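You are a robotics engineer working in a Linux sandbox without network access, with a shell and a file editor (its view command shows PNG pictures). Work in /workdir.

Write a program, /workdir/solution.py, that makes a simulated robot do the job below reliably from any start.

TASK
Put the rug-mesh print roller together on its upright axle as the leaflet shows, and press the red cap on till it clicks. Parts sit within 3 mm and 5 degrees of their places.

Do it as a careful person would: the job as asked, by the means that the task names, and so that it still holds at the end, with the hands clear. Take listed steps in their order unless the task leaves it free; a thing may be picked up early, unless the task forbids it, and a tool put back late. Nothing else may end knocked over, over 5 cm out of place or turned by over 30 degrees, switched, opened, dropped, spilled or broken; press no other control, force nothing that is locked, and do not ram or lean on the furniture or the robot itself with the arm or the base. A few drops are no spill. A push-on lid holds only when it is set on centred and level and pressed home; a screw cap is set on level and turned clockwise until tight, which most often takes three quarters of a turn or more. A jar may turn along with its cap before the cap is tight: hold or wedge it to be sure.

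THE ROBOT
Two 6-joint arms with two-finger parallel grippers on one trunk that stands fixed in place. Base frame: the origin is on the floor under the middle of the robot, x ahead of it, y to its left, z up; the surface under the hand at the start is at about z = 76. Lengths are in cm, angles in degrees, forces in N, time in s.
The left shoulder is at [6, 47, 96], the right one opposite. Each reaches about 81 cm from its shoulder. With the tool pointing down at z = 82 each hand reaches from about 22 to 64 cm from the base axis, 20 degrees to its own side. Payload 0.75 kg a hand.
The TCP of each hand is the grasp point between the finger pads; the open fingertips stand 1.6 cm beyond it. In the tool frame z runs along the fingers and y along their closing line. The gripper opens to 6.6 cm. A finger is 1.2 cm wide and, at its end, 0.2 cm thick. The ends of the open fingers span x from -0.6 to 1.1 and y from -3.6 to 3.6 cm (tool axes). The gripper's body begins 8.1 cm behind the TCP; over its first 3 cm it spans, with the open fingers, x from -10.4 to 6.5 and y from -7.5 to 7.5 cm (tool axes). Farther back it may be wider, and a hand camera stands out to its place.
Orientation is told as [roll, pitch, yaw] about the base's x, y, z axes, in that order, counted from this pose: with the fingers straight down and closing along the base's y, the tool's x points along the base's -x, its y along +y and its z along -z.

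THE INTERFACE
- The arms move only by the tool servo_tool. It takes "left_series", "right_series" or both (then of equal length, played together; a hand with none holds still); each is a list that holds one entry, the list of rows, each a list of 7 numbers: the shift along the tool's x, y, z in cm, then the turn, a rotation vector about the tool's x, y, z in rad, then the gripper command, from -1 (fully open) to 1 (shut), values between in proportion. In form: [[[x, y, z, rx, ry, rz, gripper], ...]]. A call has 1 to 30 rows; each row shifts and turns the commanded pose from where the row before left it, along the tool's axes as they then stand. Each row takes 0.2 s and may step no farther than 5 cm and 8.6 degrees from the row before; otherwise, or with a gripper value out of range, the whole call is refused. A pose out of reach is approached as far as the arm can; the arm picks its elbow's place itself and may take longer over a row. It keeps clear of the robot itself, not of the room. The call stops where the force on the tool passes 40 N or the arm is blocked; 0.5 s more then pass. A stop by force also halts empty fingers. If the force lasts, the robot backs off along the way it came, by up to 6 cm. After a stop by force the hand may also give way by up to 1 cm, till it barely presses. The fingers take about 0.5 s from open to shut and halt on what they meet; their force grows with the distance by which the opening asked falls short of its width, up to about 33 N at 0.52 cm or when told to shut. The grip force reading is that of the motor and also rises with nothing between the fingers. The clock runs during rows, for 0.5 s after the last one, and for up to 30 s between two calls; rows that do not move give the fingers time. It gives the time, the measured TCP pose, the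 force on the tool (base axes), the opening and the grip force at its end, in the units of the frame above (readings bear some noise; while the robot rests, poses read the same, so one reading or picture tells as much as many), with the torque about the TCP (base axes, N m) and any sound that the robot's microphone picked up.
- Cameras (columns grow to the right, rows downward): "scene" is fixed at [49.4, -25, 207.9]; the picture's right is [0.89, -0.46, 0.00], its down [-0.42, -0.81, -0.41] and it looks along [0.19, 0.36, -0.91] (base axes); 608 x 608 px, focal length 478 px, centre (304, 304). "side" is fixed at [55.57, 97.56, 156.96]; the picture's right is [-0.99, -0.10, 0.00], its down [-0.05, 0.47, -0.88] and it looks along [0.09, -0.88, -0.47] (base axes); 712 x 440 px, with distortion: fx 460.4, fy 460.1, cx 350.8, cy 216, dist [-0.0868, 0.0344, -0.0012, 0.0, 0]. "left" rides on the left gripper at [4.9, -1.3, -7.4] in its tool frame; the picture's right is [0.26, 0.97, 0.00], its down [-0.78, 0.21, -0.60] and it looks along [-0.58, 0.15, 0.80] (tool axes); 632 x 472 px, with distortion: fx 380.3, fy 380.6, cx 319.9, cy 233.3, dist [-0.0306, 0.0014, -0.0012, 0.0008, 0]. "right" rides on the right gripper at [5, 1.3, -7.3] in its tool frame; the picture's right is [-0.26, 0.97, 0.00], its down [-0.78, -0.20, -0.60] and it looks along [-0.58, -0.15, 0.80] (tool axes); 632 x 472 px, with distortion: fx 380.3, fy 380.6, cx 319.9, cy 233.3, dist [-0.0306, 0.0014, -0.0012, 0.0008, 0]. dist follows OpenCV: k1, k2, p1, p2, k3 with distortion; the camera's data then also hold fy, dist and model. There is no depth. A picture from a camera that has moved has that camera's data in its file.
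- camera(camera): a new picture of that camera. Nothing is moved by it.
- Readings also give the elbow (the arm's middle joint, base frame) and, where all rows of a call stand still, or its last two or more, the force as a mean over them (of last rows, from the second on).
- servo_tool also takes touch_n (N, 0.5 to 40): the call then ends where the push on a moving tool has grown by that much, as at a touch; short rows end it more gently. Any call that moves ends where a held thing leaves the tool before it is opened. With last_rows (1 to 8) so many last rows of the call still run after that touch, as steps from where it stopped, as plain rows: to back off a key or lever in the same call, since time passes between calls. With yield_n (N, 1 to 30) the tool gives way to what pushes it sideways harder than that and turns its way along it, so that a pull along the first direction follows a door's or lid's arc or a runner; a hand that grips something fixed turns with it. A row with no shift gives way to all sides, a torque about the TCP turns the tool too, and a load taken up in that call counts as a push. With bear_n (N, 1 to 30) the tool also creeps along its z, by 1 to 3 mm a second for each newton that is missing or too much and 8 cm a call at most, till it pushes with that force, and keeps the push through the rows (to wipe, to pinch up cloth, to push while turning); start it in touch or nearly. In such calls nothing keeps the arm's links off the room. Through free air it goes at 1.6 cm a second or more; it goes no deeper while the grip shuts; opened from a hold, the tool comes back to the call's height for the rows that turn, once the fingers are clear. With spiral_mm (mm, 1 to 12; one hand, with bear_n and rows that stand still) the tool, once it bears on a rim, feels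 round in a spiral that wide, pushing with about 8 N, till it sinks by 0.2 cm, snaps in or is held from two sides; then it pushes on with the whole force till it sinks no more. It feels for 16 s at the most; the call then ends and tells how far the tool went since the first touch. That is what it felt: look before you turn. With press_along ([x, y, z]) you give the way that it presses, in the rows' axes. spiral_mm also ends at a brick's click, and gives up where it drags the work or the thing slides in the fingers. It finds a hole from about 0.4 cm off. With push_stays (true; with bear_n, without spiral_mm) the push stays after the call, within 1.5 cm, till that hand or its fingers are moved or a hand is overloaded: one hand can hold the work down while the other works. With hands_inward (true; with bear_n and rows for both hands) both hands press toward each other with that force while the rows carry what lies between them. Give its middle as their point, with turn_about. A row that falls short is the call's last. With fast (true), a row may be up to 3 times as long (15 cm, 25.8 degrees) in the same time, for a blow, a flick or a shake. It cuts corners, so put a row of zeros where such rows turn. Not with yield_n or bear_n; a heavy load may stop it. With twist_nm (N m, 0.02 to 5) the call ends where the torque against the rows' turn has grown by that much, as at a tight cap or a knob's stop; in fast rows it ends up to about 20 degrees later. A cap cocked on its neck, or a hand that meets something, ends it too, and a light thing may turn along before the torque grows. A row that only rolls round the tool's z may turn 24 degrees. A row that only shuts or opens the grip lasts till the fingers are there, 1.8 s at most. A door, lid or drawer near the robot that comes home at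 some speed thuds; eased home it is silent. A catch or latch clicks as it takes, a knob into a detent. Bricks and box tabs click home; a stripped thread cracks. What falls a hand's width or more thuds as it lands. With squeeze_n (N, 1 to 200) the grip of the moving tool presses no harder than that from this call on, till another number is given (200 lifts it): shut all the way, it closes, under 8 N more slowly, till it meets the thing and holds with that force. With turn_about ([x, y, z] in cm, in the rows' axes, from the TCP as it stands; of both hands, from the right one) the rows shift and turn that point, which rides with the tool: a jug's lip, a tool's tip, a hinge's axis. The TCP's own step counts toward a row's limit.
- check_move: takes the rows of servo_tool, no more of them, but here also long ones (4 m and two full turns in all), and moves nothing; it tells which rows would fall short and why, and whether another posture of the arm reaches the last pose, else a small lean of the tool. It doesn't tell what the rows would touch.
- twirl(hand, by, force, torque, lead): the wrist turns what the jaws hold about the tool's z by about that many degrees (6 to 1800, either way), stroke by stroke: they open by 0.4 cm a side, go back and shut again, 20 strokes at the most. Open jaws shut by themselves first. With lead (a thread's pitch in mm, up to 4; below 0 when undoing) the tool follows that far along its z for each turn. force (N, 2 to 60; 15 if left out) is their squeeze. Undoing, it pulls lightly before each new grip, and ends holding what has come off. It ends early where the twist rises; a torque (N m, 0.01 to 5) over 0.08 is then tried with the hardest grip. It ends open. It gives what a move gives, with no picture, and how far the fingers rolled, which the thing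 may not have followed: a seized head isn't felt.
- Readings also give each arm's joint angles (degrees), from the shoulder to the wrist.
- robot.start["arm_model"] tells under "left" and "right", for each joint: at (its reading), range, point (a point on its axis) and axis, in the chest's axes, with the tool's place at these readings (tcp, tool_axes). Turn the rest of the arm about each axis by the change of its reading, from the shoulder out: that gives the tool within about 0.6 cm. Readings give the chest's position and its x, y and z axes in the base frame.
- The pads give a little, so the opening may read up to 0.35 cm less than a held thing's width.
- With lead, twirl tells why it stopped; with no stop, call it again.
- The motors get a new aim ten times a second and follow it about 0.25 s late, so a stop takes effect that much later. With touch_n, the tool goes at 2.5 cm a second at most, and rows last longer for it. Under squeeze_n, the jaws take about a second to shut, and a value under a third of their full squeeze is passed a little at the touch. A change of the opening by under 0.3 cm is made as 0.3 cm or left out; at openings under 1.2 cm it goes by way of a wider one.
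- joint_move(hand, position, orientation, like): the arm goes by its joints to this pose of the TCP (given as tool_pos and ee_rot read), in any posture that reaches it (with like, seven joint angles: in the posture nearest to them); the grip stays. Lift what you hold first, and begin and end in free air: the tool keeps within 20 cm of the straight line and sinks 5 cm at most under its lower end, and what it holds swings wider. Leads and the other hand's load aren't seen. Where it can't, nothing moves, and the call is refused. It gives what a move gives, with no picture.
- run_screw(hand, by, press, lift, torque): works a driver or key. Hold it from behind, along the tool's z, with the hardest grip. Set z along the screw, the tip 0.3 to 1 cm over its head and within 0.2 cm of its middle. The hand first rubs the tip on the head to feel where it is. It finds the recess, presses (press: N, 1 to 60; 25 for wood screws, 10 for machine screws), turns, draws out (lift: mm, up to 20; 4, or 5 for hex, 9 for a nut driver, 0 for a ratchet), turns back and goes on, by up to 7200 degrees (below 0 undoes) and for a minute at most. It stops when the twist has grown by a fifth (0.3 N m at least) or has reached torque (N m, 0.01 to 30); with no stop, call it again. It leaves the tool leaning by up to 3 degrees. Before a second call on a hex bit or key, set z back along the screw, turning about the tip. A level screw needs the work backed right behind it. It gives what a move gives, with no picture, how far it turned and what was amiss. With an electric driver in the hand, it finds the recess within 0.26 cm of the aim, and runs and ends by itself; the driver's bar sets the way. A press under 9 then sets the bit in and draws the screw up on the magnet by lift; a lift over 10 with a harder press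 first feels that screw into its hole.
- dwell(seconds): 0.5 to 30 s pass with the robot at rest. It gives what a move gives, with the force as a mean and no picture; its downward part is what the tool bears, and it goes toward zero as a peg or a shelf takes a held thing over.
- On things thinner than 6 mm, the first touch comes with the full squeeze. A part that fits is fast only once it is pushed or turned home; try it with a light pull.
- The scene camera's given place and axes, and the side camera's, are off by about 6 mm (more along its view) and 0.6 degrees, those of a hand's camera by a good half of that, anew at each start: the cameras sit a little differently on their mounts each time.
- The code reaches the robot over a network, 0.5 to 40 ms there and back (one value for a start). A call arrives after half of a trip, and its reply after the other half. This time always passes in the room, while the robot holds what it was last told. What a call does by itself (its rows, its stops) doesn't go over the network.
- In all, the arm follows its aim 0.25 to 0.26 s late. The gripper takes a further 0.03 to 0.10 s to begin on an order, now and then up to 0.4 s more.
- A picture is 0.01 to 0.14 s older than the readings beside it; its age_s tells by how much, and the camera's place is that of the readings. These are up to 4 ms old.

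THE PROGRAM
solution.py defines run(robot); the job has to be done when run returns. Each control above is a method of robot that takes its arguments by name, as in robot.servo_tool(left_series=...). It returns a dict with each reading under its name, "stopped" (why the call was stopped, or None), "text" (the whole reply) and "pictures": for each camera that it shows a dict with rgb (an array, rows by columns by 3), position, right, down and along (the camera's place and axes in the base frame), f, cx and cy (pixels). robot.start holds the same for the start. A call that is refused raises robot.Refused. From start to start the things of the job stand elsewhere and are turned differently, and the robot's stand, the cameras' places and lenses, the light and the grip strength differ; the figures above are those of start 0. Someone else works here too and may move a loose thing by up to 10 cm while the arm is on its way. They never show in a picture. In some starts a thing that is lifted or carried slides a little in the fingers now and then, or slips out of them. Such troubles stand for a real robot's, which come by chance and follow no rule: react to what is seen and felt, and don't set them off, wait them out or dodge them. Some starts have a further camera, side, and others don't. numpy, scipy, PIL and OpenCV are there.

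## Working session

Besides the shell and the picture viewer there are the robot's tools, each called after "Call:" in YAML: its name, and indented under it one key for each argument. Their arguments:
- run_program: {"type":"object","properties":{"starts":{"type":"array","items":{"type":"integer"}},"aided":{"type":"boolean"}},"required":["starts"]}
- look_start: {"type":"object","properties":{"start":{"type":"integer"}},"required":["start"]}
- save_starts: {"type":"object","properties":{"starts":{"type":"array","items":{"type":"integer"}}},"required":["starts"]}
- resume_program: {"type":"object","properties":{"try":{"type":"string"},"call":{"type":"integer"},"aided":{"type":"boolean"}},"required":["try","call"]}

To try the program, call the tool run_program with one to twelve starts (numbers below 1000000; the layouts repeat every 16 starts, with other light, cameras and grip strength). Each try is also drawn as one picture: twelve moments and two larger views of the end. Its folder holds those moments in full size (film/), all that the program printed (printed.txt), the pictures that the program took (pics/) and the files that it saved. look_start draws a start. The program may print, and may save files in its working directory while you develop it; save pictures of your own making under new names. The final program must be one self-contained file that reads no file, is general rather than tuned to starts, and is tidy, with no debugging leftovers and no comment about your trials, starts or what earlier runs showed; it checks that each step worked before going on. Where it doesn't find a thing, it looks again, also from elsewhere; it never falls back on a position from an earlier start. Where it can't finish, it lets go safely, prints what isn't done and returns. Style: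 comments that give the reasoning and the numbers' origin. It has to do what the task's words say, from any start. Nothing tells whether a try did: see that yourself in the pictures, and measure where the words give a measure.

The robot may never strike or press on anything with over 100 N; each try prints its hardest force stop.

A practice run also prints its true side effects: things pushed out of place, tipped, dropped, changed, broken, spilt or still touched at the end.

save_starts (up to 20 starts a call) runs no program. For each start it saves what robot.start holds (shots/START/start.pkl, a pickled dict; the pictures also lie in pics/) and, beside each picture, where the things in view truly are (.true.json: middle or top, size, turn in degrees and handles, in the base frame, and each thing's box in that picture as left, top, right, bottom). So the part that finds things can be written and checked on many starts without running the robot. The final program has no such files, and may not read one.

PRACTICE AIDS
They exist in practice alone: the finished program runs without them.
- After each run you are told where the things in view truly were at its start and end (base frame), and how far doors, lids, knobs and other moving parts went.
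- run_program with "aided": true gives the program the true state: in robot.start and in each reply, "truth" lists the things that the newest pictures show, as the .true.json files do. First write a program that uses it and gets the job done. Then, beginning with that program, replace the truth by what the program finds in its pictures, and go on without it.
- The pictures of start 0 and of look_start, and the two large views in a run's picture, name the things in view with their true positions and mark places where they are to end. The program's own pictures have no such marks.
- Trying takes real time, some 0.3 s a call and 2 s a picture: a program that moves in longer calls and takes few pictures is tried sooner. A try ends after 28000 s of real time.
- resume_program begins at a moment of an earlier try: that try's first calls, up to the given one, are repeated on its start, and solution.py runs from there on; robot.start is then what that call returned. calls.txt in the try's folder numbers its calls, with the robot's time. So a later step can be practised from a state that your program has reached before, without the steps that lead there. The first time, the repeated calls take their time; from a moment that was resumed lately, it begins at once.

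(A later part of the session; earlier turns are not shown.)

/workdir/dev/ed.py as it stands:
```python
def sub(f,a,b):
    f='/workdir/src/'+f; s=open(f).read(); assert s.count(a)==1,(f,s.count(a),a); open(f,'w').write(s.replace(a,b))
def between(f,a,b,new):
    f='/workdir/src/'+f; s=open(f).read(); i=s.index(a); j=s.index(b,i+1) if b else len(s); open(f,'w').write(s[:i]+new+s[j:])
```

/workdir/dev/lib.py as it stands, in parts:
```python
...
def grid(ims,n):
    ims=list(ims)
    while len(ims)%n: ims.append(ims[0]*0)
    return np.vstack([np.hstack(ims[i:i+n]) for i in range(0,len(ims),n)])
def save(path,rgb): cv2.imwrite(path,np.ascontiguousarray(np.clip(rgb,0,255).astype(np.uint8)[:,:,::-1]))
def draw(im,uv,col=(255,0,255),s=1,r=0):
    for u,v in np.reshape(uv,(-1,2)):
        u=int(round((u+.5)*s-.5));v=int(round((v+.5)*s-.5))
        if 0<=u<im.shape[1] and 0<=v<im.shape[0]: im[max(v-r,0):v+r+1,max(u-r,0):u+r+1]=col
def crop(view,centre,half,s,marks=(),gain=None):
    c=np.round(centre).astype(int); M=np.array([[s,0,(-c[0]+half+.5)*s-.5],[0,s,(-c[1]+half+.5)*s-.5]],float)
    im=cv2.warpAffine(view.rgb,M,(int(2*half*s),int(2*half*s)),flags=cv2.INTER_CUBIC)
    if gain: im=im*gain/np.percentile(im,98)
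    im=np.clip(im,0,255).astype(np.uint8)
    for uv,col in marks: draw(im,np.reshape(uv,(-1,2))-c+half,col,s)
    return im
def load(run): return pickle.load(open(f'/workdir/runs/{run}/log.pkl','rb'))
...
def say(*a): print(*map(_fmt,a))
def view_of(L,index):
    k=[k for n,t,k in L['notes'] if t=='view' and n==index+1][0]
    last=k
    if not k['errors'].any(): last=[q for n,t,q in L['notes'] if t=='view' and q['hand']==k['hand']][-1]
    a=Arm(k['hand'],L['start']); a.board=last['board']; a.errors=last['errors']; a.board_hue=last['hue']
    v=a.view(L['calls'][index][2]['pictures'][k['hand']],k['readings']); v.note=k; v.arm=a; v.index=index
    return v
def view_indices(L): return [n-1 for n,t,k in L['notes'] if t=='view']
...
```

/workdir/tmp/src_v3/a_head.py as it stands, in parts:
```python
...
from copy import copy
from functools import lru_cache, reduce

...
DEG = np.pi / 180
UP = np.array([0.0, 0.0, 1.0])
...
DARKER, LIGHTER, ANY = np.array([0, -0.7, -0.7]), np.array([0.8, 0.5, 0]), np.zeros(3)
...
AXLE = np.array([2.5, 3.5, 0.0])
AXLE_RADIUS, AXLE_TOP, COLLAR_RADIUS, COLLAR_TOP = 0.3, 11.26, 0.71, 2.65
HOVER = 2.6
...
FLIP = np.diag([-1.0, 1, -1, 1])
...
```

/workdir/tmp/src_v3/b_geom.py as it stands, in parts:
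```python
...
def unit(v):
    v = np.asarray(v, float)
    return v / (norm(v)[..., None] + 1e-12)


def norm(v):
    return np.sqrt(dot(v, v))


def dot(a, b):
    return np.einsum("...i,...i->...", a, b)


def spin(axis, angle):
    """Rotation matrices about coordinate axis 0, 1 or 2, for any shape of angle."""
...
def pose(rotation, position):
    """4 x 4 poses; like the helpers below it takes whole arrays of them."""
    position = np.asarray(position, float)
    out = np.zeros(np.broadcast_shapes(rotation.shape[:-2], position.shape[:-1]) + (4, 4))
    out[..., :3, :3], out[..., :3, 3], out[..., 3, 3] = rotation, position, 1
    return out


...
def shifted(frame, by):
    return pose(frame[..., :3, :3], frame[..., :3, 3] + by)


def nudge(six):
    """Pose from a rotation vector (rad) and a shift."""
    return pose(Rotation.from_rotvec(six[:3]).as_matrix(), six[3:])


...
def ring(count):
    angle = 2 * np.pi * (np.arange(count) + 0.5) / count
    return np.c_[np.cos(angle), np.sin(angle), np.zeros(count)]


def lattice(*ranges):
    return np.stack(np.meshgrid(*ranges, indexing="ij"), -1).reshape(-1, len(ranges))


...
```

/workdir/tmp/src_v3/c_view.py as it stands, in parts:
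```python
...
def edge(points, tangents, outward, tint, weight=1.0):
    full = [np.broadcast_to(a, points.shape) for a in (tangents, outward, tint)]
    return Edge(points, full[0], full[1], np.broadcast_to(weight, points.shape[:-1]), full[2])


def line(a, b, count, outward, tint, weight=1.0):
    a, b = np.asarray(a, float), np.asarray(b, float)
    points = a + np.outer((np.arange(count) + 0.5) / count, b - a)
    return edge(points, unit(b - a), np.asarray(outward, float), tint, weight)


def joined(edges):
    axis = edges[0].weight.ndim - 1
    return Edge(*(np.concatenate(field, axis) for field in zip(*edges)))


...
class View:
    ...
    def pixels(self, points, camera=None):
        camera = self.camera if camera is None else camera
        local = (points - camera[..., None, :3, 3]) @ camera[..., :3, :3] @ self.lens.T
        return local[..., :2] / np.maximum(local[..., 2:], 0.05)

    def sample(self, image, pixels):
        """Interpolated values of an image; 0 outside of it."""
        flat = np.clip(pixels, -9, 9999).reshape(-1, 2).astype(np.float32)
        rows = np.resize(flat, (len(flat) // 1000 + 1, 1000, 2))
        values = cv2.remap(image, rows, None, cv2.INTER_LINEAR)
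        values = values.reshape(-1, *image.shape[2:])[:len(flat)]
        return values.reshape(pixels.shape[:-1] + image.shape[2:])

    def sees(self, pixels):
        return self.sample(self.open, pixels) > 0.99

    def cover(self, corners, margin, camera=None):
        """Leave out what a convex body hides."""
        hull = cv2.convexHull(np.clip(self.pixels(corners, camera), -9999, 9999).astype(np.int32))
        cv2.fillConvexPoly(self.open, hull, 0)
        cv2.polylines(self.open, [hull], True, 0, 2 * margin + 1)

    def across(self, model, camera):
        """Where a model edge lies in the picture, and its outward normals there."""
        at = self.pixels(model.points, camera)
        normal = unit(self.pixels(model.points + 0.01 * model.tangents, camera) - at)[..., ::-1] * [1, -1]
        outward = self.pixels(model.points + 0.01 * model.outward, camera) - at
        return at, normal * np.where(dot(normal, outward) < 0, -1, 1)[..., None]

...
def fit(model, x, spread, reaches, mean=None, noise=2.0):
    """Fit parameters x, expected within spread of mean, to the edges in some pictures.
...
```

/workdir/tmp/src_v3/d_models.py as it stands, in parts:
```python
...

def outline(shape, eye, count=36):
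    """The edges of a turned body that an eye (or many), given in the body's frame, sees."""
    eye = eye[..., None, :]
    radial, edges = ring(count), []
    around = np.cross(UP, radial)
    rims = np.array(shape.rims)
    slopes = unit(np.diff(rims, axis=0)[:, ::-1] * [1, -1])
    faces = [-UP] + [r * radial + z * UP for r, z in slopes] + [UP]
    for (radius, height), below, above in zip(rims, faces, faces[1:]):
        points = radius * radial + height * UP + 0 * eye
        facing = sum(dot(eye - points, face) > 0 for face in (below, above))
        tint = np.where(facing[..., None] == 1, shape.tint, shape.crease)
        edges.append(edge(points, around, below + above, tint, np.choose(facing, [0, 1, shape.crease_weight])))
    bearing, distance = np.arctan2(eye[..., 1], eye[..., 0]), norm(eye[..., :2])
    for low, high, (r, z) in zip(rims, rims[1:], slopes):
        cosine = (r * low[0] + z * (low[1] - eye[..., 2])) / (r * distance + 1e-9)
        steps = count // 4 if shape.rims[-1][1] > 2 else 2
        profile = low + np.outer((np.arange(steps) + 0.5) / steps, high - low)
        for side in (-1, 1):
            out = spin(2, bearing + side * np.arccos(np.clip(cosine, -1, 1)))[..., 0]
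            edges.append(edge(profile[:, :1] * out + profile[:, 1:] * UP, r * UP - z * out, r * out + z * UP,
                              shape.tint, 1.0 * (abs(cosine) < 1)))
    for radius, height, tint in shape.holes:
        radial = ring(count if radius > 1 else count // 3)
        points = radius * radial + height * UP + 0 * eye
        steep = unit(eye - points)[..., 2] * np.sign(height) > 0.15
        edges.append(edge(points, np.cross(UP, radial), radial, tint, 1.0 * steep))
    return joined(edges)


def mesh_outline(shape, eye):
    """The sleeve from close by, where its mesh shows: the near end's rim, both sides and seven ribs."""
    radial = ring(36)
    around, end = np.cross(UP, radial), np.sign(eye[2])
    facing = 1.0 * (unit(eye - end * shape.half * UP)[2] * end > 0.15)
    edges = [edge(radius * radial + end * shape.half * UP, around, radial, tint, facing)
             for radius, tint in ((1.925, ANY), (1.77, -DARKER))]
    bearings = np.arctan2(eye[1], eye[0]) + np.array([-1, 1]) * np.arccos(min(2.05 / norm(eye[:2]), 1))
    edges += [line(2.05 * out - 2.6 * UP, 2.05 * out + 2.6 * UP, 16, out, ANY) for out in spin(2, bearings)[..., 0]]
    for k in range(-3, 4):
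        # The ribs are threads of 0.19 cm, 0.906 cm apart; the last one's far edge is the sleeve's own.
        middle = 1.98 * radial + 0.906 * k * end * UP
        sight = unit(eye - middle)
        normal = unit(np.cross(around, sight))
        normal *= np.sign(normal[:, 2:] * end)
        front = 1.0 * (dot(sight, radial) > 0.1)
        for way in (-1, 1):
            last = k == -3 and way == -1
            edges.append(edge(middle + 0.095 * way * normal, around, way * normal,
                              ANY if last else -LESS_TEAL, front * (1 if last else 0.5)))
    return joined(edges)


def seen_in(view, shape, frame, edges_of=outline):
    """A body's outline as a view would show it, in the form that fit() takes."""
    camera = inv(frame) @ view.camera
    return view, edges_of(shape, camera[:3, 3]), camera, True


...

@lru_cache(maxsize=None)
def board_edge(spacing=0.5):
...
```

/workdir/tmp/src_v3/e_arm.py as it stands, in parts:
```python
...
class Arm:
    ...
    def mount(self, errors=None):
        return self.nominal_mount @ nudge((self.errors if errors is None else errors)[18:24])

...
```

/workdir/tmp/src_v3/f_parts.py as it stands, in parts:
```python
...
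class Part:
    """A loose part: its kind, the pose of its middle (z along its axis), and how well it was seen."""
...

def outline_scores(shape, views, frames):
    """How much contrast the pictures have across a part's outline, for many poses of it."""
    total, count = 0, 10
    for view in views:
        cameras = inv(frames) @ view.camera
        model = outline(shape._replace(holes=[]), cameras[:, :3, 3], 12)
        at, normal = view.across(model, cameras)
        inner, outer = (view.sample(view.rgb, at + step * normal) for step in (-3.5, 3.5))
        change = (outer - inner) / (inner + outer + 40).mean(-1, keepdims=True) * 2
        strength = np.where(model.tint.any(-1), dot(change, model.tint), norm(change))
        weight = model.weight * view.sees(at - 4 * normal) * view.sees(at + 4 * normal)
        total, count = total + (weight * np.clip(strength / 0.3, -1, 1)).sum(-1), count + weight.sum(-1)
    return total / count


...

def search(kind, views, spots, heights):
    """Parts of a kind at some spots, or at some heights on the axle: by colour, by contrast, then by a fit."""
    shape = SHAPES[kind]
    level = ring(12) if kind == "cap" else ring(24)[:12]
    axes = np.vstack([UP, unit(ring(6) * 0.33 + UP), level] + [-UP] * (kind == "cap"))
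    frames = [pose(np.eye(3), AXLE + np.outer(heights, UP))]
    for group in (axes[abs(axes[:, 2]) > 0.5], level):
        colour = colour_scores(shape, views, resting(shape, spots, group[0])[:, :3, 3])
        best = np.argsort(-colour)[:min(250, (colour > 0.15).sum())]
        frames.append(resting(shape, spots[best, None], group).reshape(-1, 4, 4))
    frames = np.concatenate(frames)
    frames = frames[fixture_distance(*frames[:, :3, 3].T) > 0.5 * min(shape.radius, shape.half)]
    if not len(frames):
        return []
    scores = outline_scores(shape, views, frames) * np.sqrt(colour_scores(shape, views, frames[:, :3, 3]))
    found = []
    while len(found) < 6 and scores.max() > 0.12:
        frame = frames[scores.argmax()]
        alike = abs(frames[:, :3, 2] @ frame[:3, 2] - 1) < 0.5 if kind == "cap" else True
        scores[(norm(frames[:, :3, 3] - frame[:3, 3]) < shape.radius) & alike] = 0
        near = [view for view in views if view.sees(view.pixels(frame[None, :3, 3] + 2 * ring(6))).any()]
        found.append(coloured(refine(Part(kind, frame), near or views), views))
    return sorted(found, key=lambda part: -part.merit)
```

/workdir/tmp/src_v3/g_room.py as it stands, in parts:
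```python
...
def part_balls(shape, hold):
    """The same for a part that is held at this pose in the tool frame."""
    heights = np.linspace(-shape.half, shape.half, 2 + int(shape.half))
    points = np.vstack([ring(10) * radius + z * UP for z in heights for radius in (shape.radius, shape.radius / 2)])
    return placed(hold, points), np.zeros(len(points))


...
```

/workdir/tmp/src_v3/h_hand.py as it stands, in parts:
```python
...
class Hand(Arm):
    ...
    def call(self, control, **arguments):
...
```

View /workdir/tmp/a.png

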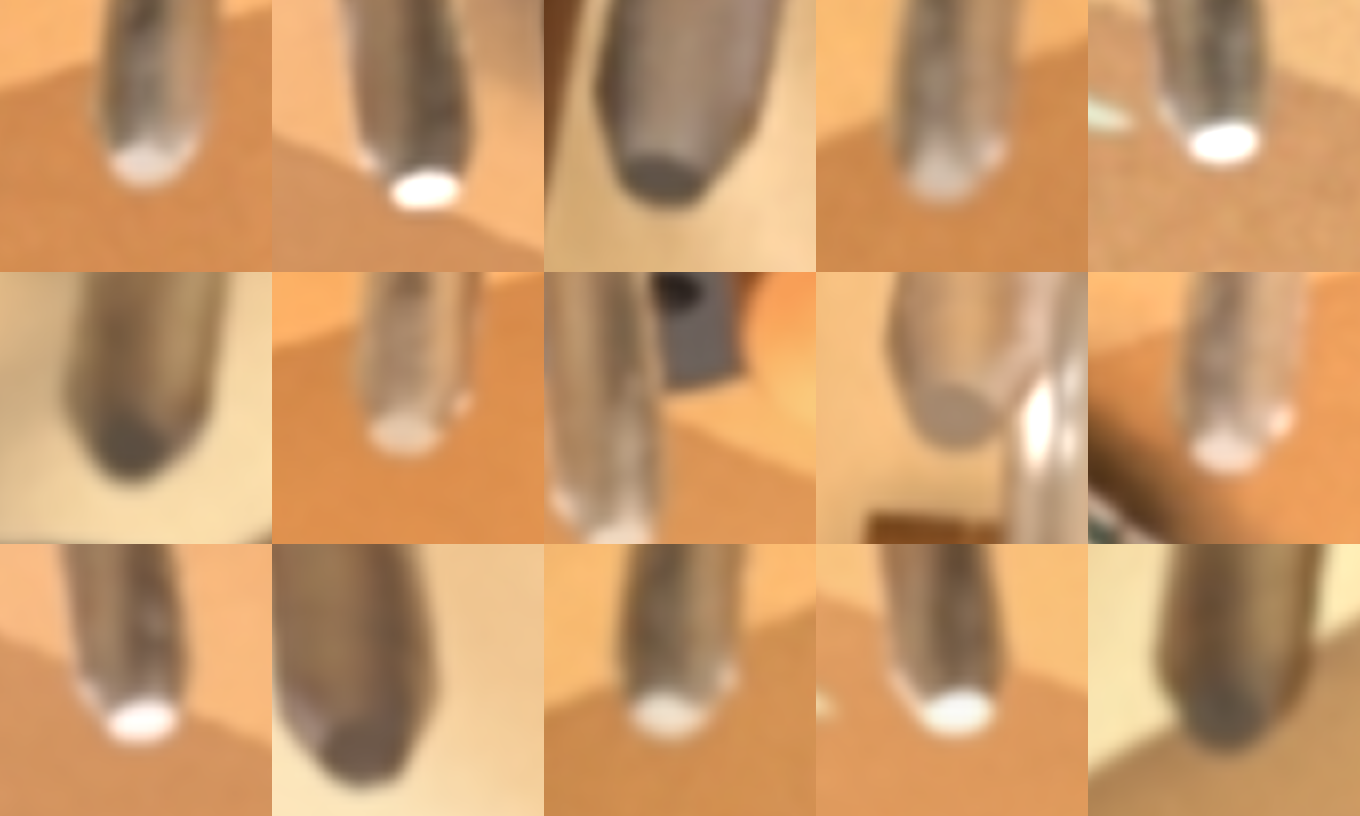

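```bash
cd /workdir && cut -c1-190 runs/010_start5/notes.txt | sed -n 1,140p
```

```text
  5 board [42.42 4.92 76.00] 0.94
 20 cal left [0.98 0.96 0.92 0.93 0.88 0.69]
 29 cal left [0.98 0.96 0.92 0.92 0.88 0.82 0.90 0.75 0.70]
 29 axle left [2.53 3.47 0.00] [0.69 0.93 0.88] [81.00 81.00 81.00]
 45 cal right [0.97 0.96 0.90 0.90 0.89 0.83]
 54 cal right [0.97 0.93 0.90 0.90 0.88 0.74 0.49 0.82 0.48]
 54 axle right [2.61 3.46 0.07] [0.84 0.73 0.80] [82.00 81.00 82.00]
 54 stock (cap [-7.27 -15.92 1.66] [0.02 -0.01 1.00] 0.80) (core [4.05 8.79 3.87] [-0.00 0.00 1.00] 0.78) (disc [11.09 13.01 0.28] [0.01 0.01 1.00] 0.63) (sleeve [-5.40 8.29 3.86] [-0.05 -0.
 60 stock (cap [-7.27 -15.92 1.66] [0.02 -0.01 1.00] 0.80) (core [4.05 8.79 3.87] [-0.00 0.00 1.00] 0.78) (disc [11.09 13.01 0.28] [0.01 0.01 1.00] 0.63) (sleeve [-5.40 8.29 3.86] [-0.05 -0.
 67 inspect left disc [9.45 -1.76 1.11] [0.43 0.00 0.90] (0.80 0.81 0.80)
 67 grasp disc left 4.34 5.30 [0.00 0.00 1.00] True
 71 pregrasp [-0.11 0.05 0.03] 0.77
 76 at grip [0.01 0.01 0.06] [-0.41 0.85 0.59]
 77 gap 3.84 19.20
 81 hold disc [0.13 0.01 1.32] moved [-0.21 0.01 -0.02] 34.66 -0.55 0.36 (0.71) 3.84
 84 hold disc [0.14 0.01 1.35] moved [0.00 0.00 0.03] 34.70 -0.79 0.74 (0.75) 3.84
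 84 hover 1.95 0.00 [-0.69 0.40] [0.00 0.00 0.00]
 84 axle left [2.50 3.29 0.02] [0.57] [30.00]
 88 hold disc [0.14 0.01 1.35] moved [-0.00 0.00 0.00] 34.59 -0.96 0.74 (0.75) 3.84
 94 poised [0.10 -0.00 0.36]
102 hold disc [0.13 0.01 1.36] moved [-0.00 0.00 0.01] 34.58 -0.96 0.73 (0.72) 3.84
102 sunk [-0.09 -0.16 0.81] (-4.00 3.90 2.80)
116 lowered [-0.03 0.09 -0.08] (-3.90 2.70 2.80)
125 axle left [2.55 3.33 0.01] [0.78 0.63] [64.00 64.00]
125 inspect left disc [2.52 3.31 3.10] [0.00 0.00 1.00] (0.78 0.78 0.78 0.61 0.60)
125 seated? disc [-0.03 -0.02 0.03] [0.08 0.01]
131 inspect left core [4.02 8.67 3.88] [-0.00 0.00 1.00] (0.88 0.88 0.88)
131 grasp core left 0.13 4.80 [0.00 0.00 1.00] True
136 pregrasp [-0.03 0.01 0.05] 0.79
146 at grip [0.13 -0.02 0.10] [0.10 0.21 0.32]
147 gap 3.26 18.70
151 hold core [0.23 0.01 2.24] moved [0.02 0.01 -0.05] 13.80 -0.21 0.77 (0.78) 3.26
154 hold core [0.19 0.02 2.29] moved [-0.04 0.01 0.06] 14.76 -0.01 0.79 (0.79) 3.26
154 hover 0.02 0.00 [0.78 -0.58] [0.00 0.00 0.00]
154 axle left [2.61 3.41 0.01] [0.98] [21.00]
158 hold core [0.19 0.02 2.30] moved [-0.00 -0.00 0.00] 14.77 0.06 0.75 (0.76) 3.26
161 poised [0.09 -0.00 0.40]
169 hold core [0.19 0.02 2.30] moved [0.00 0.00 -0.00] 14.76 0.03 0.77 (0.78) 3.26
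169 sunk [-0.05 -0.02 0.86] (-0.40 0.50 2.80)
183 lowered [0.05 -0.04 0.04] (4.30 -3.30 1.30)
192 axle left [2.77 3.34 0.00] [0.60 0.70] [28.00 28.00]
192 inspect left core [2.69 3.40 6.48] [0.01 0.00 1.00] (0.74 0.75 0.75)
192 seated? core [-0.08 0.06 0.02] [0.53 0.16]
198 inspect left sleeve [-5.57 8.13 3.89] [-0.00 -0.00 1.00] (0.68 0.75 0.75)
198 grasp sleeve left 0.12 5.44 [0.00 0.00 1.00] True
203 pregrasp [0.00 -0.04 0.04] 0.67
210 at grip [0.06 0.02 0.01] [-0.22 0.45 -0.09]
211 gap 4.01 10.00
215 hold sleeve [0.22 0.00 2.22] moved [-0.02 0.00 -0.04] 13.57 0.51 0.69 (0.69) 4.01
218 hold sleeve [0.23 0.00 2.21] moved [0.01 -0.00 -0.00] 13.61 0.54 0.71 (0.71) 4.01
218 hover 0.02 0.00 [-0.32 0.26] [0.00 0.00 0.00]
218 core [0.04 -0.05 -0.00] [-0.04 0.01 6.45] 0.45
225 hold sleeve [0.23 0.00 2.22] moved [-0.00 0.00 0.00] 13.62 0.55 0.72 (0.71) 4.01
230 poised [-0.09 -0.05 0.21]
234 poised [0.02 -0.02 0.25]
240 hold sleeve [0.34 -0.00 2.15] moved [0.11 -0.00 -0.07] 20.13 0.83 0.31 (0.61) 4.01
240 sunk [0.06 -0.02 0.11] (1.30 -2.30 6.10)
243 hold sleeve [0.34 0.00 2.13] moved [0.00 0.00 -0.01] 20.54 0.74 0.72 (0.64) 4.01
243 hover 0.00 0.00 [0.35 -0.23] [0.00 0.00 0.00]
243 core [0.01 -0.02 -0.00] [-0.06 0.04 6.44] 0.37
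249 hold sleeve [0.34 0.00 2.14] moved [0.00 0.00 0.00] 20.83 0.65 0.72 (0.72) 4.01
254 poised [-0.02 -0.04 0.32]
261 hold sleeve [0.34 0.00 2.14] moved [-0.00 -0.00 0.00] 20.84 0.62 0.73 (0.73) 4.01
261 sunk [0.09 -0.04 1.11] (-8.80 7.70 -0.30)
269 lowered [0.01 -0.06 0.07] (3.90 -2.30 1.30)
278 axle left [2.88 3.33 -0.03] [0.55 0.66] [28.00 28.00]
278 inspect left sleeve [2.88 3.29 6.41] [0.02 -0.00 1.00] (0.73 0.74 0.74 0.50)
278 seated? sleeve [-0.00 -0.04 0.04] [1.17 -0.07]
284 inspect left disc [10.97 12.98 0.35] [-0.00 -0.00 1.00] (0.75 0.76 0.75)
284 grasp disc left 1.79 5.30 [0.00 0.00 1.00] True
288 pregrasp [-0.07 0.00 0.07] 0.68
292 at grip [-0.00 0.03 -0.11] [-0.15 0.63 -0.18]
293 gap 3.77 17.10
297 hold disc [0.08 0.00 1.73] moved [-0.04 0.00 0.01] 12.90 0.16 0.70 (0.71) 3.77
300 hold disc [0.08 0.00 1.73] moved [0.00 0.00 -0.00] 12.90 0.17 0.68 (0.66) 3.77
300 hover 0.00 0.00 [-0.21 0.36] [0.00 0.00 0.00]
300 axle left [2.89 3.33 -0.03] [0.93] [8.00]
305 hold disc [0.08 0.00 1.73] moved [-0.00 0.00 -0.00] 12.89 0.18 0.68 (0.66) 3.77
311 poised [0.01 0.09 0.25]
318 hold disc [0.12 0.00 1.74] moved [0.03 0.00 0.01] 25.75 1.04 0.21 (0.62) 3.77
318 sunk [-0.03 -0.03 0.61] (0.00 0.70 5.20)
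325 lowered [0.07 -0.04 -0.04] (-8.10 8.30 1.00)
334 axle left [3.02 3.21 -0.03] [0.35 0.94] [24.00 24.00]
334 inspect left disc [3.03 3.23 9.79] [0.00 -0.00 1.00] (0.75 0.75 0.75)
334 seated? disc [0.01 0.02 -0.04] [0.05 -0.00]
340 inspect left cap [-7.10 -16.19 1.61] [-0.00 -0.00 1.00] (0.88 0.88 0.88 0.71 0.65 0.60 0.58 0.58)
340 grasp cap left 0.62 3.10 [0.00 0.00 1.00] True
344 pregrasp [-0.05 0.03 0.09] 0.77
348 at grip [-0.01 0.07 -0.04] [-0.12 0.55 -0.25]
349 gap 1.56 33.00
353 hold cap [0.09 0.01 1.40] moved [-0.04 0.01 0.01] 29.55 -0.00 0.70 (0.75) 1.56
356 hold cap [0.10 0.01 1.38] moved [0.01 0.00 -0.01] 29.56 -0.01 0.74 (0.73) 1.56
356 hover 0.06 0.00 [0.08 -0.11] [0.00 0.00 0.00]
356 axle left [3.00 3.22 -0.03] [0.84] [24.00]
360 hold cap [0.09 0.01 1.38] moved [-0.01 0.00 -0.00] 29.57 -0.01 0.71 (0.73) 1.56
366 poised [-0.05 0.01 0.29]
373 hold cap [0.06 0.02 1.41] moved [-0.03 0.01 0.03] 29.57 -0.01 0.67 (0.73) 1.56
373 sunk [-0.09 0.07 0.71] (-0.90 0.80 5.40)
374 press 5 [-0.02 0.02 -0.02] (-0.20 -1.60 3.70) None
375 press 10 [-0.08 0.06 -0.08] (-2.80 2.00 8.50) None
376 press 15 [-0.08 0.10 -0.16] (1.20 -1.30 12.90) snap
386 inspect left cap [2.98 3.20 10.96] [-0.00 0.00 1.00] (0.70 0.73 0.73)
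386 seated? cap [-0.01 -0.01 -0.06] [-0.05 0.02]
389 calls 389 pics 67 real 1263.00 cpu 43.51
```

```bash
cd /workdir && cat > tmp/e1.py <<'EOF'
exec(open('/workdir/dev/ed.py').read())
between('d_models.py','def outline(','def mesh_outline(','''def flanks(eye, low, high, count, tint):
    """The two lines along which an eye sees the side of a cone end, between rims given as radius and height."""
    low, high = np.array(low), np.array(high)
    r, z = unit((high - low)[::-1] * [1, -1])
    cosine = (r * low[0] + z * (low[1] - eye[..., 2])) / (r * norm(eye[..., :2]) + 1e-9)
    bearing, aside = np.arctan2(eye[..., 1], eye[..., 0]), np.arccos(np.clip(cosine, -1, 1))
    profile = low + np.outer((np.arange(count) + 0.5) / count, high - low)
    return [edge(profile[:, :1] * out + profile[:, 1:] * UP, r * UP - z * out, r * out + z * UP,
                 tint, 1.0 * (abs(cosine) < 1))
            for out in (spin(2, bearing + side * aside)[..., 0] for side in (-1, 1))]


def outline(shape, eye, count=36):
    """The edges of a turned body that an eye (or many), given in the body's frame, sees."""
    eye = eye[..., None, :]
    radial, edges = ring(count), []
    around = np.cross(UP, radial)
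    slopes = unit(np.diff(shape.rims, axis=0)[:, ::-1] * [1, -1])
    faces = [-UP] + [r * radial + z * UP for r, z in slopes] + [UP]
    for (radius, height), below, above in zip(shape.rims, faces, faces[1:]):
        points = radius * radial + height * UP + 0 * eye
        facing = sum(dot(eye - points, face) > 0 for face in (below, above))
        tint = np.where(facing[..., None] == 1, shape.tint, shape.crease)
        edges.append(edge(points, around, below + above, tint, np.choose(facing, [0, 1, shape.crease_weight])))
    for low, high in zip(shape.rims, shape.rims[1:]):
        edges += flanks(eye, low, high, count // 4 if shape.half > 2 else 2, shape.tint)
    for radius, height, tint in shape.holes:
        radial = ring(count if radius > 1 else count // 3)
        points = radius * radial + height * UP + 0 * eye
        steep = unit(eye - points)[..., 2] * np.sign(height) > 0.15
        edges.append(edge(points, np.cross(UP, radial), radial, tint, 1.0 * steep))
    return joined(edges)


def axle_outline(length, eye):
    """The axle about its tip: its sides over the bare length, its chamfer and its flat end."""
    eye = eye[..., None, :]
    radial, shoulder = ring(12), (AXLE_RADIUS, -CHAMFER)
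    return joined(flanks(eye, (AXLE_RADIUS, 0.2 - length), shoulder, int(2.5 * length) + 3, ANY)
                  + flanks(eye, shoulder, (AXLE_RADIUS / 2, 0), 3, ANY)
                  + [edge(AXLE_RADIUS / 2 * radial + 0 * eye, np.cross(UP, radial), radial, ANY)])


''')
between('d_models.py','def seen_in(','@lru_cache','''def seen_in(view, edges_of, frame):
    """A body's outline as a view would show it, in the form that fit() takes."""
    camera = inv(frame) @ view.camera
    return view, edges_of(camera[:3, 3]), camera, True


''')
sub('d_models.py','''    bearings = np.arctan2(eye[1], eye[0]) + np.array([-1, 1]) * np.arccos(min(2.05 / norm(eye[:2]), 1))
    edges += [line(2.05 * out - 2.6 * UP, 2.05 * out + 2.6 * UP, 16, out, ANY) for out in spin(2, bearings)[..., 0]]
''','''    edges += flanks(eye, (2.05, -2.6), (2.05, 2.6), 16, ANY)
''')
sub('a_head.py','from functools import lru_cache, reduce','from functools import lru_cache, partial, reduce')
sub('a_head.py','AXLE_RADIUS, AXLE_TOP, COLLAR_RADIUS, COLLAR_TOP = 0.3, 11.26, 0.71, 2.65','AXLE_RADIUS, AXLE_TOP, CHAMFER, COLLAR_RADIUS, COLLAR_TOP = 0.3, 11.26, 0.42, 0.71, 2.65')
between('f_parts.py','def outline_scores(','def search(','''def outline_scores(edges_of, views, frames):
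    """How much contrast the pictures have across a body's outline, for many poses of it."""
    total, count = 0, 10
    for view in views:
        cameras = inv(frames) @ view.camera
        model = edges_of(cameras[:, :3, 3])
        at, normal = view.across(model, cameras)
        inner, outer = (view.sample(view.rgb, at + step * normal) for step in (-3.5, 3.5))
        change = (outer - inner) / (inner + outer + 40).mean(-1, keepdims=True) * 2
        strength = np.where(model.tint.any(-1), dot(change, model.tint), norm(change))
        weight = model.weight * view.sees(at - 4 * normal) * view.sees(at + 4 * normal)
        total, count = total + (weight * np.clip(strength / 0.3, -1, 1)).sum(-1), count + weight.sum(-1)
    return total / count


def sketch(shape):
    """A part's outline in few points and without its holes, for trying many poses."""
    return partial(outline, shape._replace(holes=[]), count=12)


def fit_pose(edges_of, frame, views, shift, tilt, reaches, x=np.zeros(5)):
    """Fit a shift along a body's own axes and a tilt about its x and y.

    Returns them, the new pose, and its merit: the share of the outline that is really there.
    """
    def moved(x):
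        return frame @ nudge(np.r_[x[3:], 0, x[:3]])

    found = fit(lambda x: [seen_in(view, edges_of, moved(x)) for view in views],
                x, np.r_[shift * np.ones(3), tilt * np.ones(2)], reaches, np.zeros(5))
    return found.x, moved(found.x), found.support @ found.seen / (found.seen.sum() + 10)


def refine(part, views, shift=0.6, tilt=15 * DEG, reaches=(10, 8, 6, 4, 3, 2)):
    """A part as the views show it, given that it lies within about shift and tilt of where it was."""
    found = [fit_pose(partial(outline, part.shape), part.frame, views, shift, tilt, reaches)]
    close = [view for view in views if norm(view.camera[:3, 3] - part.centre) < 26]
    if part.kind == "sleeve" and close:
        # From close by the ribs can lead the plain outline astray, so the old pose is tried as well.
        found = [fit_pose(partial(mesh_outline, part.shape), part.frame, close, shift, tilt, (5, 4, 3, 2, 2), x)
                 for x in (found[0][0], np.zeros(5))]
    return Part(part.kind, *max(found, key=lambda result: result[2])[1:])


def find_tip(views, length):
    """The axle's tip and its merit. The frame lies loose in its cradle, so the tip may be 6 mm off its place."""
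    edges_of = partial(axle_outline, length)
    shifts = lattice(*[np.arange(-0.8, 0.81, 0.08)] * 2, [0])
    frames = pose(np.eye(3), AXLE + AXLE_TOP * UP + shifts)
    best = np.argsort(0.08 * norm(shifts) - outline_scores(edges_of, views, frames))[:12:3]
    found = [fit_pose(edges_of, frame, views, [0.25, 0.25, 0.06], 2 * DEG, (6, 4, 3, 2)) for frame in frames[best]]
    _, frame, merit = max(found, key=lambda result: result[2])
    return frame[:3, 3], merit


def slid_poses(part, view):
    """The likeliest few poses of a held part that has slid and turned far in the fingers."""
    frames = part.frame @ pose(spin(1, np.arange(-42, 43, 7) * DEG), np.zeros(3))
    if part.kind == "cap":
        frames = np.concatenate([frames, frames @ FLIP])
    steps = np.arange(-1.6, 1.61, 0.2)
    frames = shifted(frames[:, None], lattice(steps, [0], steps)).reshape(-1, 4, 4)
    best = np.argsort(-outline_scores(sketch(part.shape), [view], frames))[:4]
    return [Part(part.kind, frame) for frame in frames[best]]


''')
sub('f_parts.py','scores = outline_scores(shape, views, frames) * np.sqrt','scores = outline_scores(sketch(shape), views, frames) * np.sqrt')
EOF
python tmp/e1.py && cat > dev/axle.py <<'EOF'
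exec(open('/workdir/dev/lib.py').read())
# RUN:call[,call]:bare_from
ims=[]; Ls={}
for a in sys.argv[1:]:
    run,ns,bare=a.split(':'); L=Ls.get(run) or load(run); Ls={run:L}; V=[]
    for n in ns.split(','):
        v=view_of(L,int(n)-1); k=v.note
        if k['held']:
            p=Part(*k['held']); v.cover(part_balls(p.shape,p.frame)[0],5,v.arm.mount())
        V.append(v)
    t=time.time(); tip,m=find_tip(V,AXLE_TOP-float(bare)); say(a,tip,m,time.time()-t)
    for v in V:
        _,e,cam,_=seen_in(v,partial(axle_outline,AXLE_TOP-float(bare)),pose(np.eye(3),tip)); uv=v.pixels(e.points[e.weight>0],cam)
        c=v.pixels((tip-.8*UP)[None])[0]; im=crop(v,c,45,3,gain=250); draw(im,uv[v.sees(uv)]-np.round(c)+45,(255,0,255),3,0); ims.append(im)
save('/workdir/tmp/a.png',grid(ims,5))
EOF
python dev/axle.py 010_start7:77:2.65 010_start7:77,81:2.65 010_start7:96:2.65 010_start5:84:2.65 010_start5:84,88:2.65 010_start5:154,158:3.45 010_start5:300,305:9.45 010_start5:356:10.25 010_start5:356,360:10.25 010_start3:77:2.65 010_start14:118:2.65
```

```text
010_start7:77:2.65 [2.73 3.45 11.26] 0.71 0.08
010_start7:77,81:2.65 [2.73 3.46 11.26] 0.80 0.15
010_start7:96:2.65 [2.25 3.58 11.25] 0.64 0.08
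010_start5:84:2.65 [2.54 3.59 11.26] 0.63 0.08
010_start5:84,88:2.65 [2.53 3.60 11.26] 0.70 0.14
010_start5:154,158:3.45 [2.64 3.45 11.26] 0.69 0.14
010_start5:300,305:9.45 [2.56 3.70 11.26] 0.52 0.14
010_start5:356:10.25 [2.98 3.23 11.25] 0.64 0.07
010_start5:356,360:10.25 [2.99 3.22 11.26] 0.65 0.14
010_start3:77:2.65 [2.54 3.43 11.26] 0.70 0.08
010_start14:118:2.65 [2.49 3.47 11.27] 0.75 0.08
```

View /workdir/tmp/a.png

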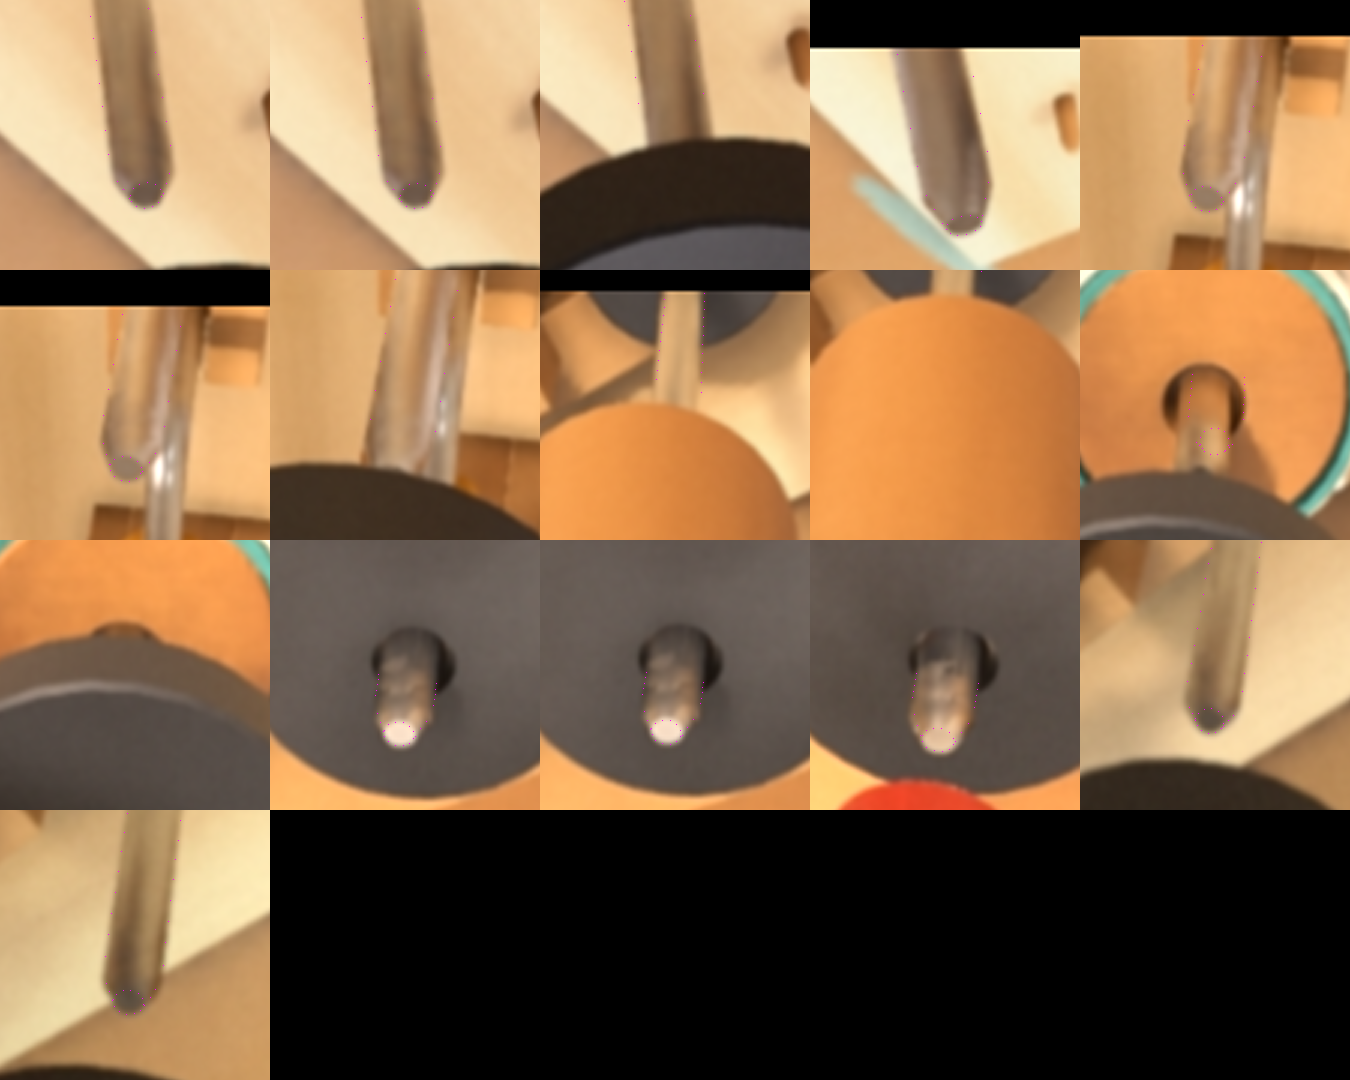

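```bash
cd /workdir && grep -h "inspect\|axle" runs/010_start0/notes.txt runs/010_start14/notes.txt | cut -c1-150 | head -60; python - <<'EOF'
exec(open('/workdir/dev/lib.py').read())
for r in ('010_start0','010_start5','010_start14'):
    L=load(r); print(r,[i+1 for i in view_indices(L)][:90])
EOF
```

```text
 29 axle left [2.49 3.49 0.02] [0.79 0.89 0.88] [81.00 81.00 81.00]
 54 axle right [2.51 3.48 0.03] [0.87 0.95 0.92] [82.00 81.00 81.00]
 61 inspect left disc [7.87 -3.43 1.35] [0.01 -0.01 1.00] (0.83 0.83 0.83)
 77 axle left [2.47 3.58 0.01] [0.65] [28.00]
118 axle left [2.68 3.46 0.03] [0.57 0.66] [64.00 64.00]
118 inspect left disc [2.58 3.46 3.10] [0.00 -0.00 1.00] (0.79 0.81 0.81)
124 inspect left core [-2.61 -2.51 3.92] [0.00 -0.00 1.00] (0.89 0.89 0.89)
146 axle left [2.72 3.46 0.03] [0.67] [29.00]
186 axle left [2.56 3.48 0.00] [0.50 0.90] [28.00 28.00]
186 inspect left core [2.52 3.52 6.50] [0.01 0.00 1.00] (0.83 0.84 0.84)
192 inspect left sleeve [-5.82 9.52 3.90] [-0.00 -0.00 1.00] (0.69 0.69 0.69)
263 axle left [2.64 3.48 0.02] [0.61 0.80] [28.00 28.00]
263 inspect left sleeve [2.49 3.50 6.49] [0.01 0.00 1.00] (0.74 0.74 0.75)
269 inspect left disc [8.22 14.87 1.31] [0.00 -0.00 1.00] (0.83 0.83 0.83)
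287 axle left [2.70 3.52 0.02] [0.72] [11.00]
323 axle left [2.79 3.48 0.03] [0.56 0.95] [24.00 24.00]
323 inspect left disc [2.80 3.46 9.85] [0.00 0.00 1.00] (0.69 0.60 0.61)
330 inspect right cap [4.65 -23.01 1.62] [0.02 0.00 1.00] (0.85 0.85 0.85 0.68 0.68 0.63 0.53 0.52)
348 axle right [2.72 3.44 0.05] [0.96] [24.00]
383 inspect right cap [2.56 3.53 11.08] [-0.00 -0.00 1.00] (0.80 0.79 0.81)
 29 axle left [2.48 3.48 0.00] [0.80 0.85 0.90] [82.00 81.00 81.00]
 54 axle right [2.49 3.46 -0.01] [0.78 0.89 0.81] [81.00 81.00 81.00]
101 inspect left disc [-10.68 20.23 0.89] [-0.23 -0.01 0.97] (0.79 0.80 0.80)
118 axle left [2.46 3.50 0.00] [0.80] [41.00]
155 axle left [2.61 3.55 -0.01] [0.72 0.67] [64.00 64.00]
155 inspect left disc [2.56 3.50 3.08] [0.00 -0.00 1.00] (0.77 0.78 0.78)
162 inspect right core [-1.71 -8.33 3.88] [-0.00 0.00 1.00] (0.42 0.42 0.57 0.56 0.50)
191 axle left [2.64 3.55 0.01] [0.72 0.88 0.86] [64.00 64.00 64.00]
216 axle right [2.62 3.55 0.03] [0.86 0.88 0.83] [64.00 64.00 64.00]
222 inspect right core [-1.71 -8.33 3.91] [-0.00 0.00 1.00] (0.62 0.62 0.53)
245 axle right [2.65 3.55 0.03] [0.89] [11.00]
283 axle right [2.67 3.43 0.03] [0.93 0.63] [28.00 28.00]
283 inspect right core [2.64 3.40 6.54] [0.01 -0.00 1.00] (0.64 0.65 0.64 0.50)
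290 inspect left sleeve [7.21 22.69 3.90] [-0.00 -0.00 1.00] (0.58 0.59 0.59)
341 TROUBLE the sleeve cannot go on the axle from this grip
380 axle left [2.46 3.46 0.00] [0.66 0.84 0.76] [28.00 28.00 28.00]
405 axle right [2.43 3.46 0.01] [0.90 0.95 0.89] [28.00 28.00 28.00]
412 inspect left sleeve [-3.01 9.67 2.96] [0.77 0.64 -0.02] (0.69 0.42)
469 axle left [2.45 3.47 0.00] [0.63 0.89 0.89] [28.00 28.00 28.00]
494 axle right [2.42 3.47 0.02] [0.88 0.94 0.90] [28.00 28.00 28.00]
501 inspect left sleeve [-4.56 -3.17 3.83] [0.00 0.00 1.00] (0.73 0.73 0.73)
572 axle left [2.55 3.49 -0.01] [0.41 0.93] [28.00 28.00]
572 inspect left sleeve [2.50 3.50 6.49] [0.00 0.00 1.00] (0.75 0.75 0.75)
579 inspect right disc [-3.34 2.76 1.32] [0.01 0.02 1.00] (0.60 0.61 0.61)
595 axle right [2.52 3.46 0.02] [0.74] [21.00]
627 axle right [2.50 3.49 0.00] [0.93 0.95] [24.00 24.00]
627 inspect right disc [2.51 3.47 9.85] [0.00 0.00 1.00] (0.37 0.37)
655 axle left [2.52 3.51 0.02] [0.76 0.84 0.83] [28.00 28.00 28.00]
680 axle right [2.51 3.46 0.01] [0.87 0.84 0.85] [28.00 28.00 28.00]
686 axle right [2.55 3.45 -0.02] [0.97 0.95] [24.00 24.00]
686 inspect right disc [2.53 3.43 9.78] [-0.04 0.00 1.00] (0.58 0.61 0.60)
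692 inspect right cap [-10.39 -4.65 0.77] [-0.99 0.08 0.07] (0.68 0.66 0.66 0.55)
730 axle left [2.53 3.48 0.02] [0.78 0.95 0.78] [24.00 24.00 24.00]
756 axle right [2.48 3.47 0.03] [0.95 0.94 0.93] [24.00 24.00 24.00]
762 inspect right cap [-10.44 -4.72 0.95] [-0.99 0.10 0.10] (0.67 0.66 0.66 0.53)
795 axle left [2.51 3.45 -0.01] [0.84 0.96 0.81] [24.00 24.00 24.00]
821 axle right [2.49 3.49 -0.01] [0.94 0.96 0.97] [24.00 24.00 24.00]
827 inspect right cap [-10.43 -4.67 0.76] [-0.99 0.09 0.08] (0.69 0.66 0.66 0.55)
010_start0 [8, 11, 14, 17, 20, 23, 26, 29, 33, 36, 39, 42, 45, 48, 51, 54, 58, 61, 65, 74, 77, 81, 93, 115, 118, 121, 124, 129, 143, 146, 151, 162, 183, 186, 189, 192, 197, 208, 211, 218, 243, 260, 263, 266, 269, 273, 284, 287, 291, 311, 320, 323, 327, 330, 335, 345, 348, 352, 371, 380, 383]
010_start5 [8, 11, 14, 17, 20, 23, 26, 29, 33, 36, 39, 42, 45, 48, 51, 54, 57, 60, 64, 67, 71, 81, 84, 88, 102, 122, 125, 128, 131, 136, 151, 154, 158, 169, 189, 192, 195, 198, 203, 215, 218, 225, 240, 243, 249, 261, 275, 278, 281, 284, 288, 297, 300, 305, 318, 331, 334, 337, 340, 344, 353, 356, 360, 373, 383, 386]
010_start14 [8, 11, 14, 17, 20, 23, 26, 29, 33, 36, 39, 42, 45, 48, 51, 54, 57, 60, 64, 67, 71, 74, 78, 81, 85, 88, 92, 95, 98, 101, 105, 115, 118, 122, 133, 152, 155, 159, 162, 170, 173, 176, 179, 182, 185, 188, 191, 195, 198, 201, 204, 207, 210, 213, 216, 219, 222, 228, 242, 245, 249, 262, 280, 283, 287, 290, 296, 309, 312, 319, 341, 359, 362, 365, 368, 371, 374, 377, 380, 384, 387, 390, 393, 396, 399, 402, 405, 409, 412, 416]
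```

```bash
cd /workdir && python dev/axle.py 010_start0:183:9.45 010_start0:186:9.45 010_start0:260:9.45 010_start0:263:9.45 010_start0:287:9.45 010_start0:211:9.45 010_start5:189:9.45 010_start5:192:9.45 010_start5:275:9.45 010_start5:278:9.45 010_start5:218:9.45 010_start14:280:9.45 010_start14:283:9.45 010_start14:595:9.45 010_start14:312:9.45 010_start14:572:9.45  010_start14:569:9.45
```

```text
010_start0:183:9.45 [2.57 3.43 11.25] 0.71 0.07
010_start0:186:9.45 [2.59 3.48 11.27] 0.66 0.07
010_start0:260:9.45 [2.65 3.47 11.26] 0.69 0.07
010_start0:263:9.45 [2.71 3.47 11.28] 0.70 0.07
010_start0:287:9.45 [2.06 3.80 11.26] 0.44 0.07
010_start0:211:9.45 [2.00 4.02 11.26] 0.36 0.07
010_start5:189:9.45 [2.78 3.36 11.25] 0.71 0.07
010_start5:192:9.45 [2.82 3.33 11.27] 0.66 0.07
010_start5:275:9.45 [2.87 3.38 11.25] 0.71 0.07
010_start5:278:9.45 [2.88 3.32 11.27] 0.67 0.07
010_start5:218:9.45 [2.41 3.72 11.26] 0.26 0.07
010_start14:280:9.45 [2.72 3.44 11.27] 0.66 0.07
010_start14:283:9.45 [2.70 3.49 11.26] 0.68 0.07
010_start14:595:9.45 [2.54 3.48 11.26] 0.64 0.07
010_start14:312:9.45 [2.20 4.08 11.26] 0.44 0.07
010_start14:572:9.45 [2.52 3.49 11.28] 0.67 0.06
010_start14:569:9.45 [2.56 3.48 11.25] 0.65 0.06
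```

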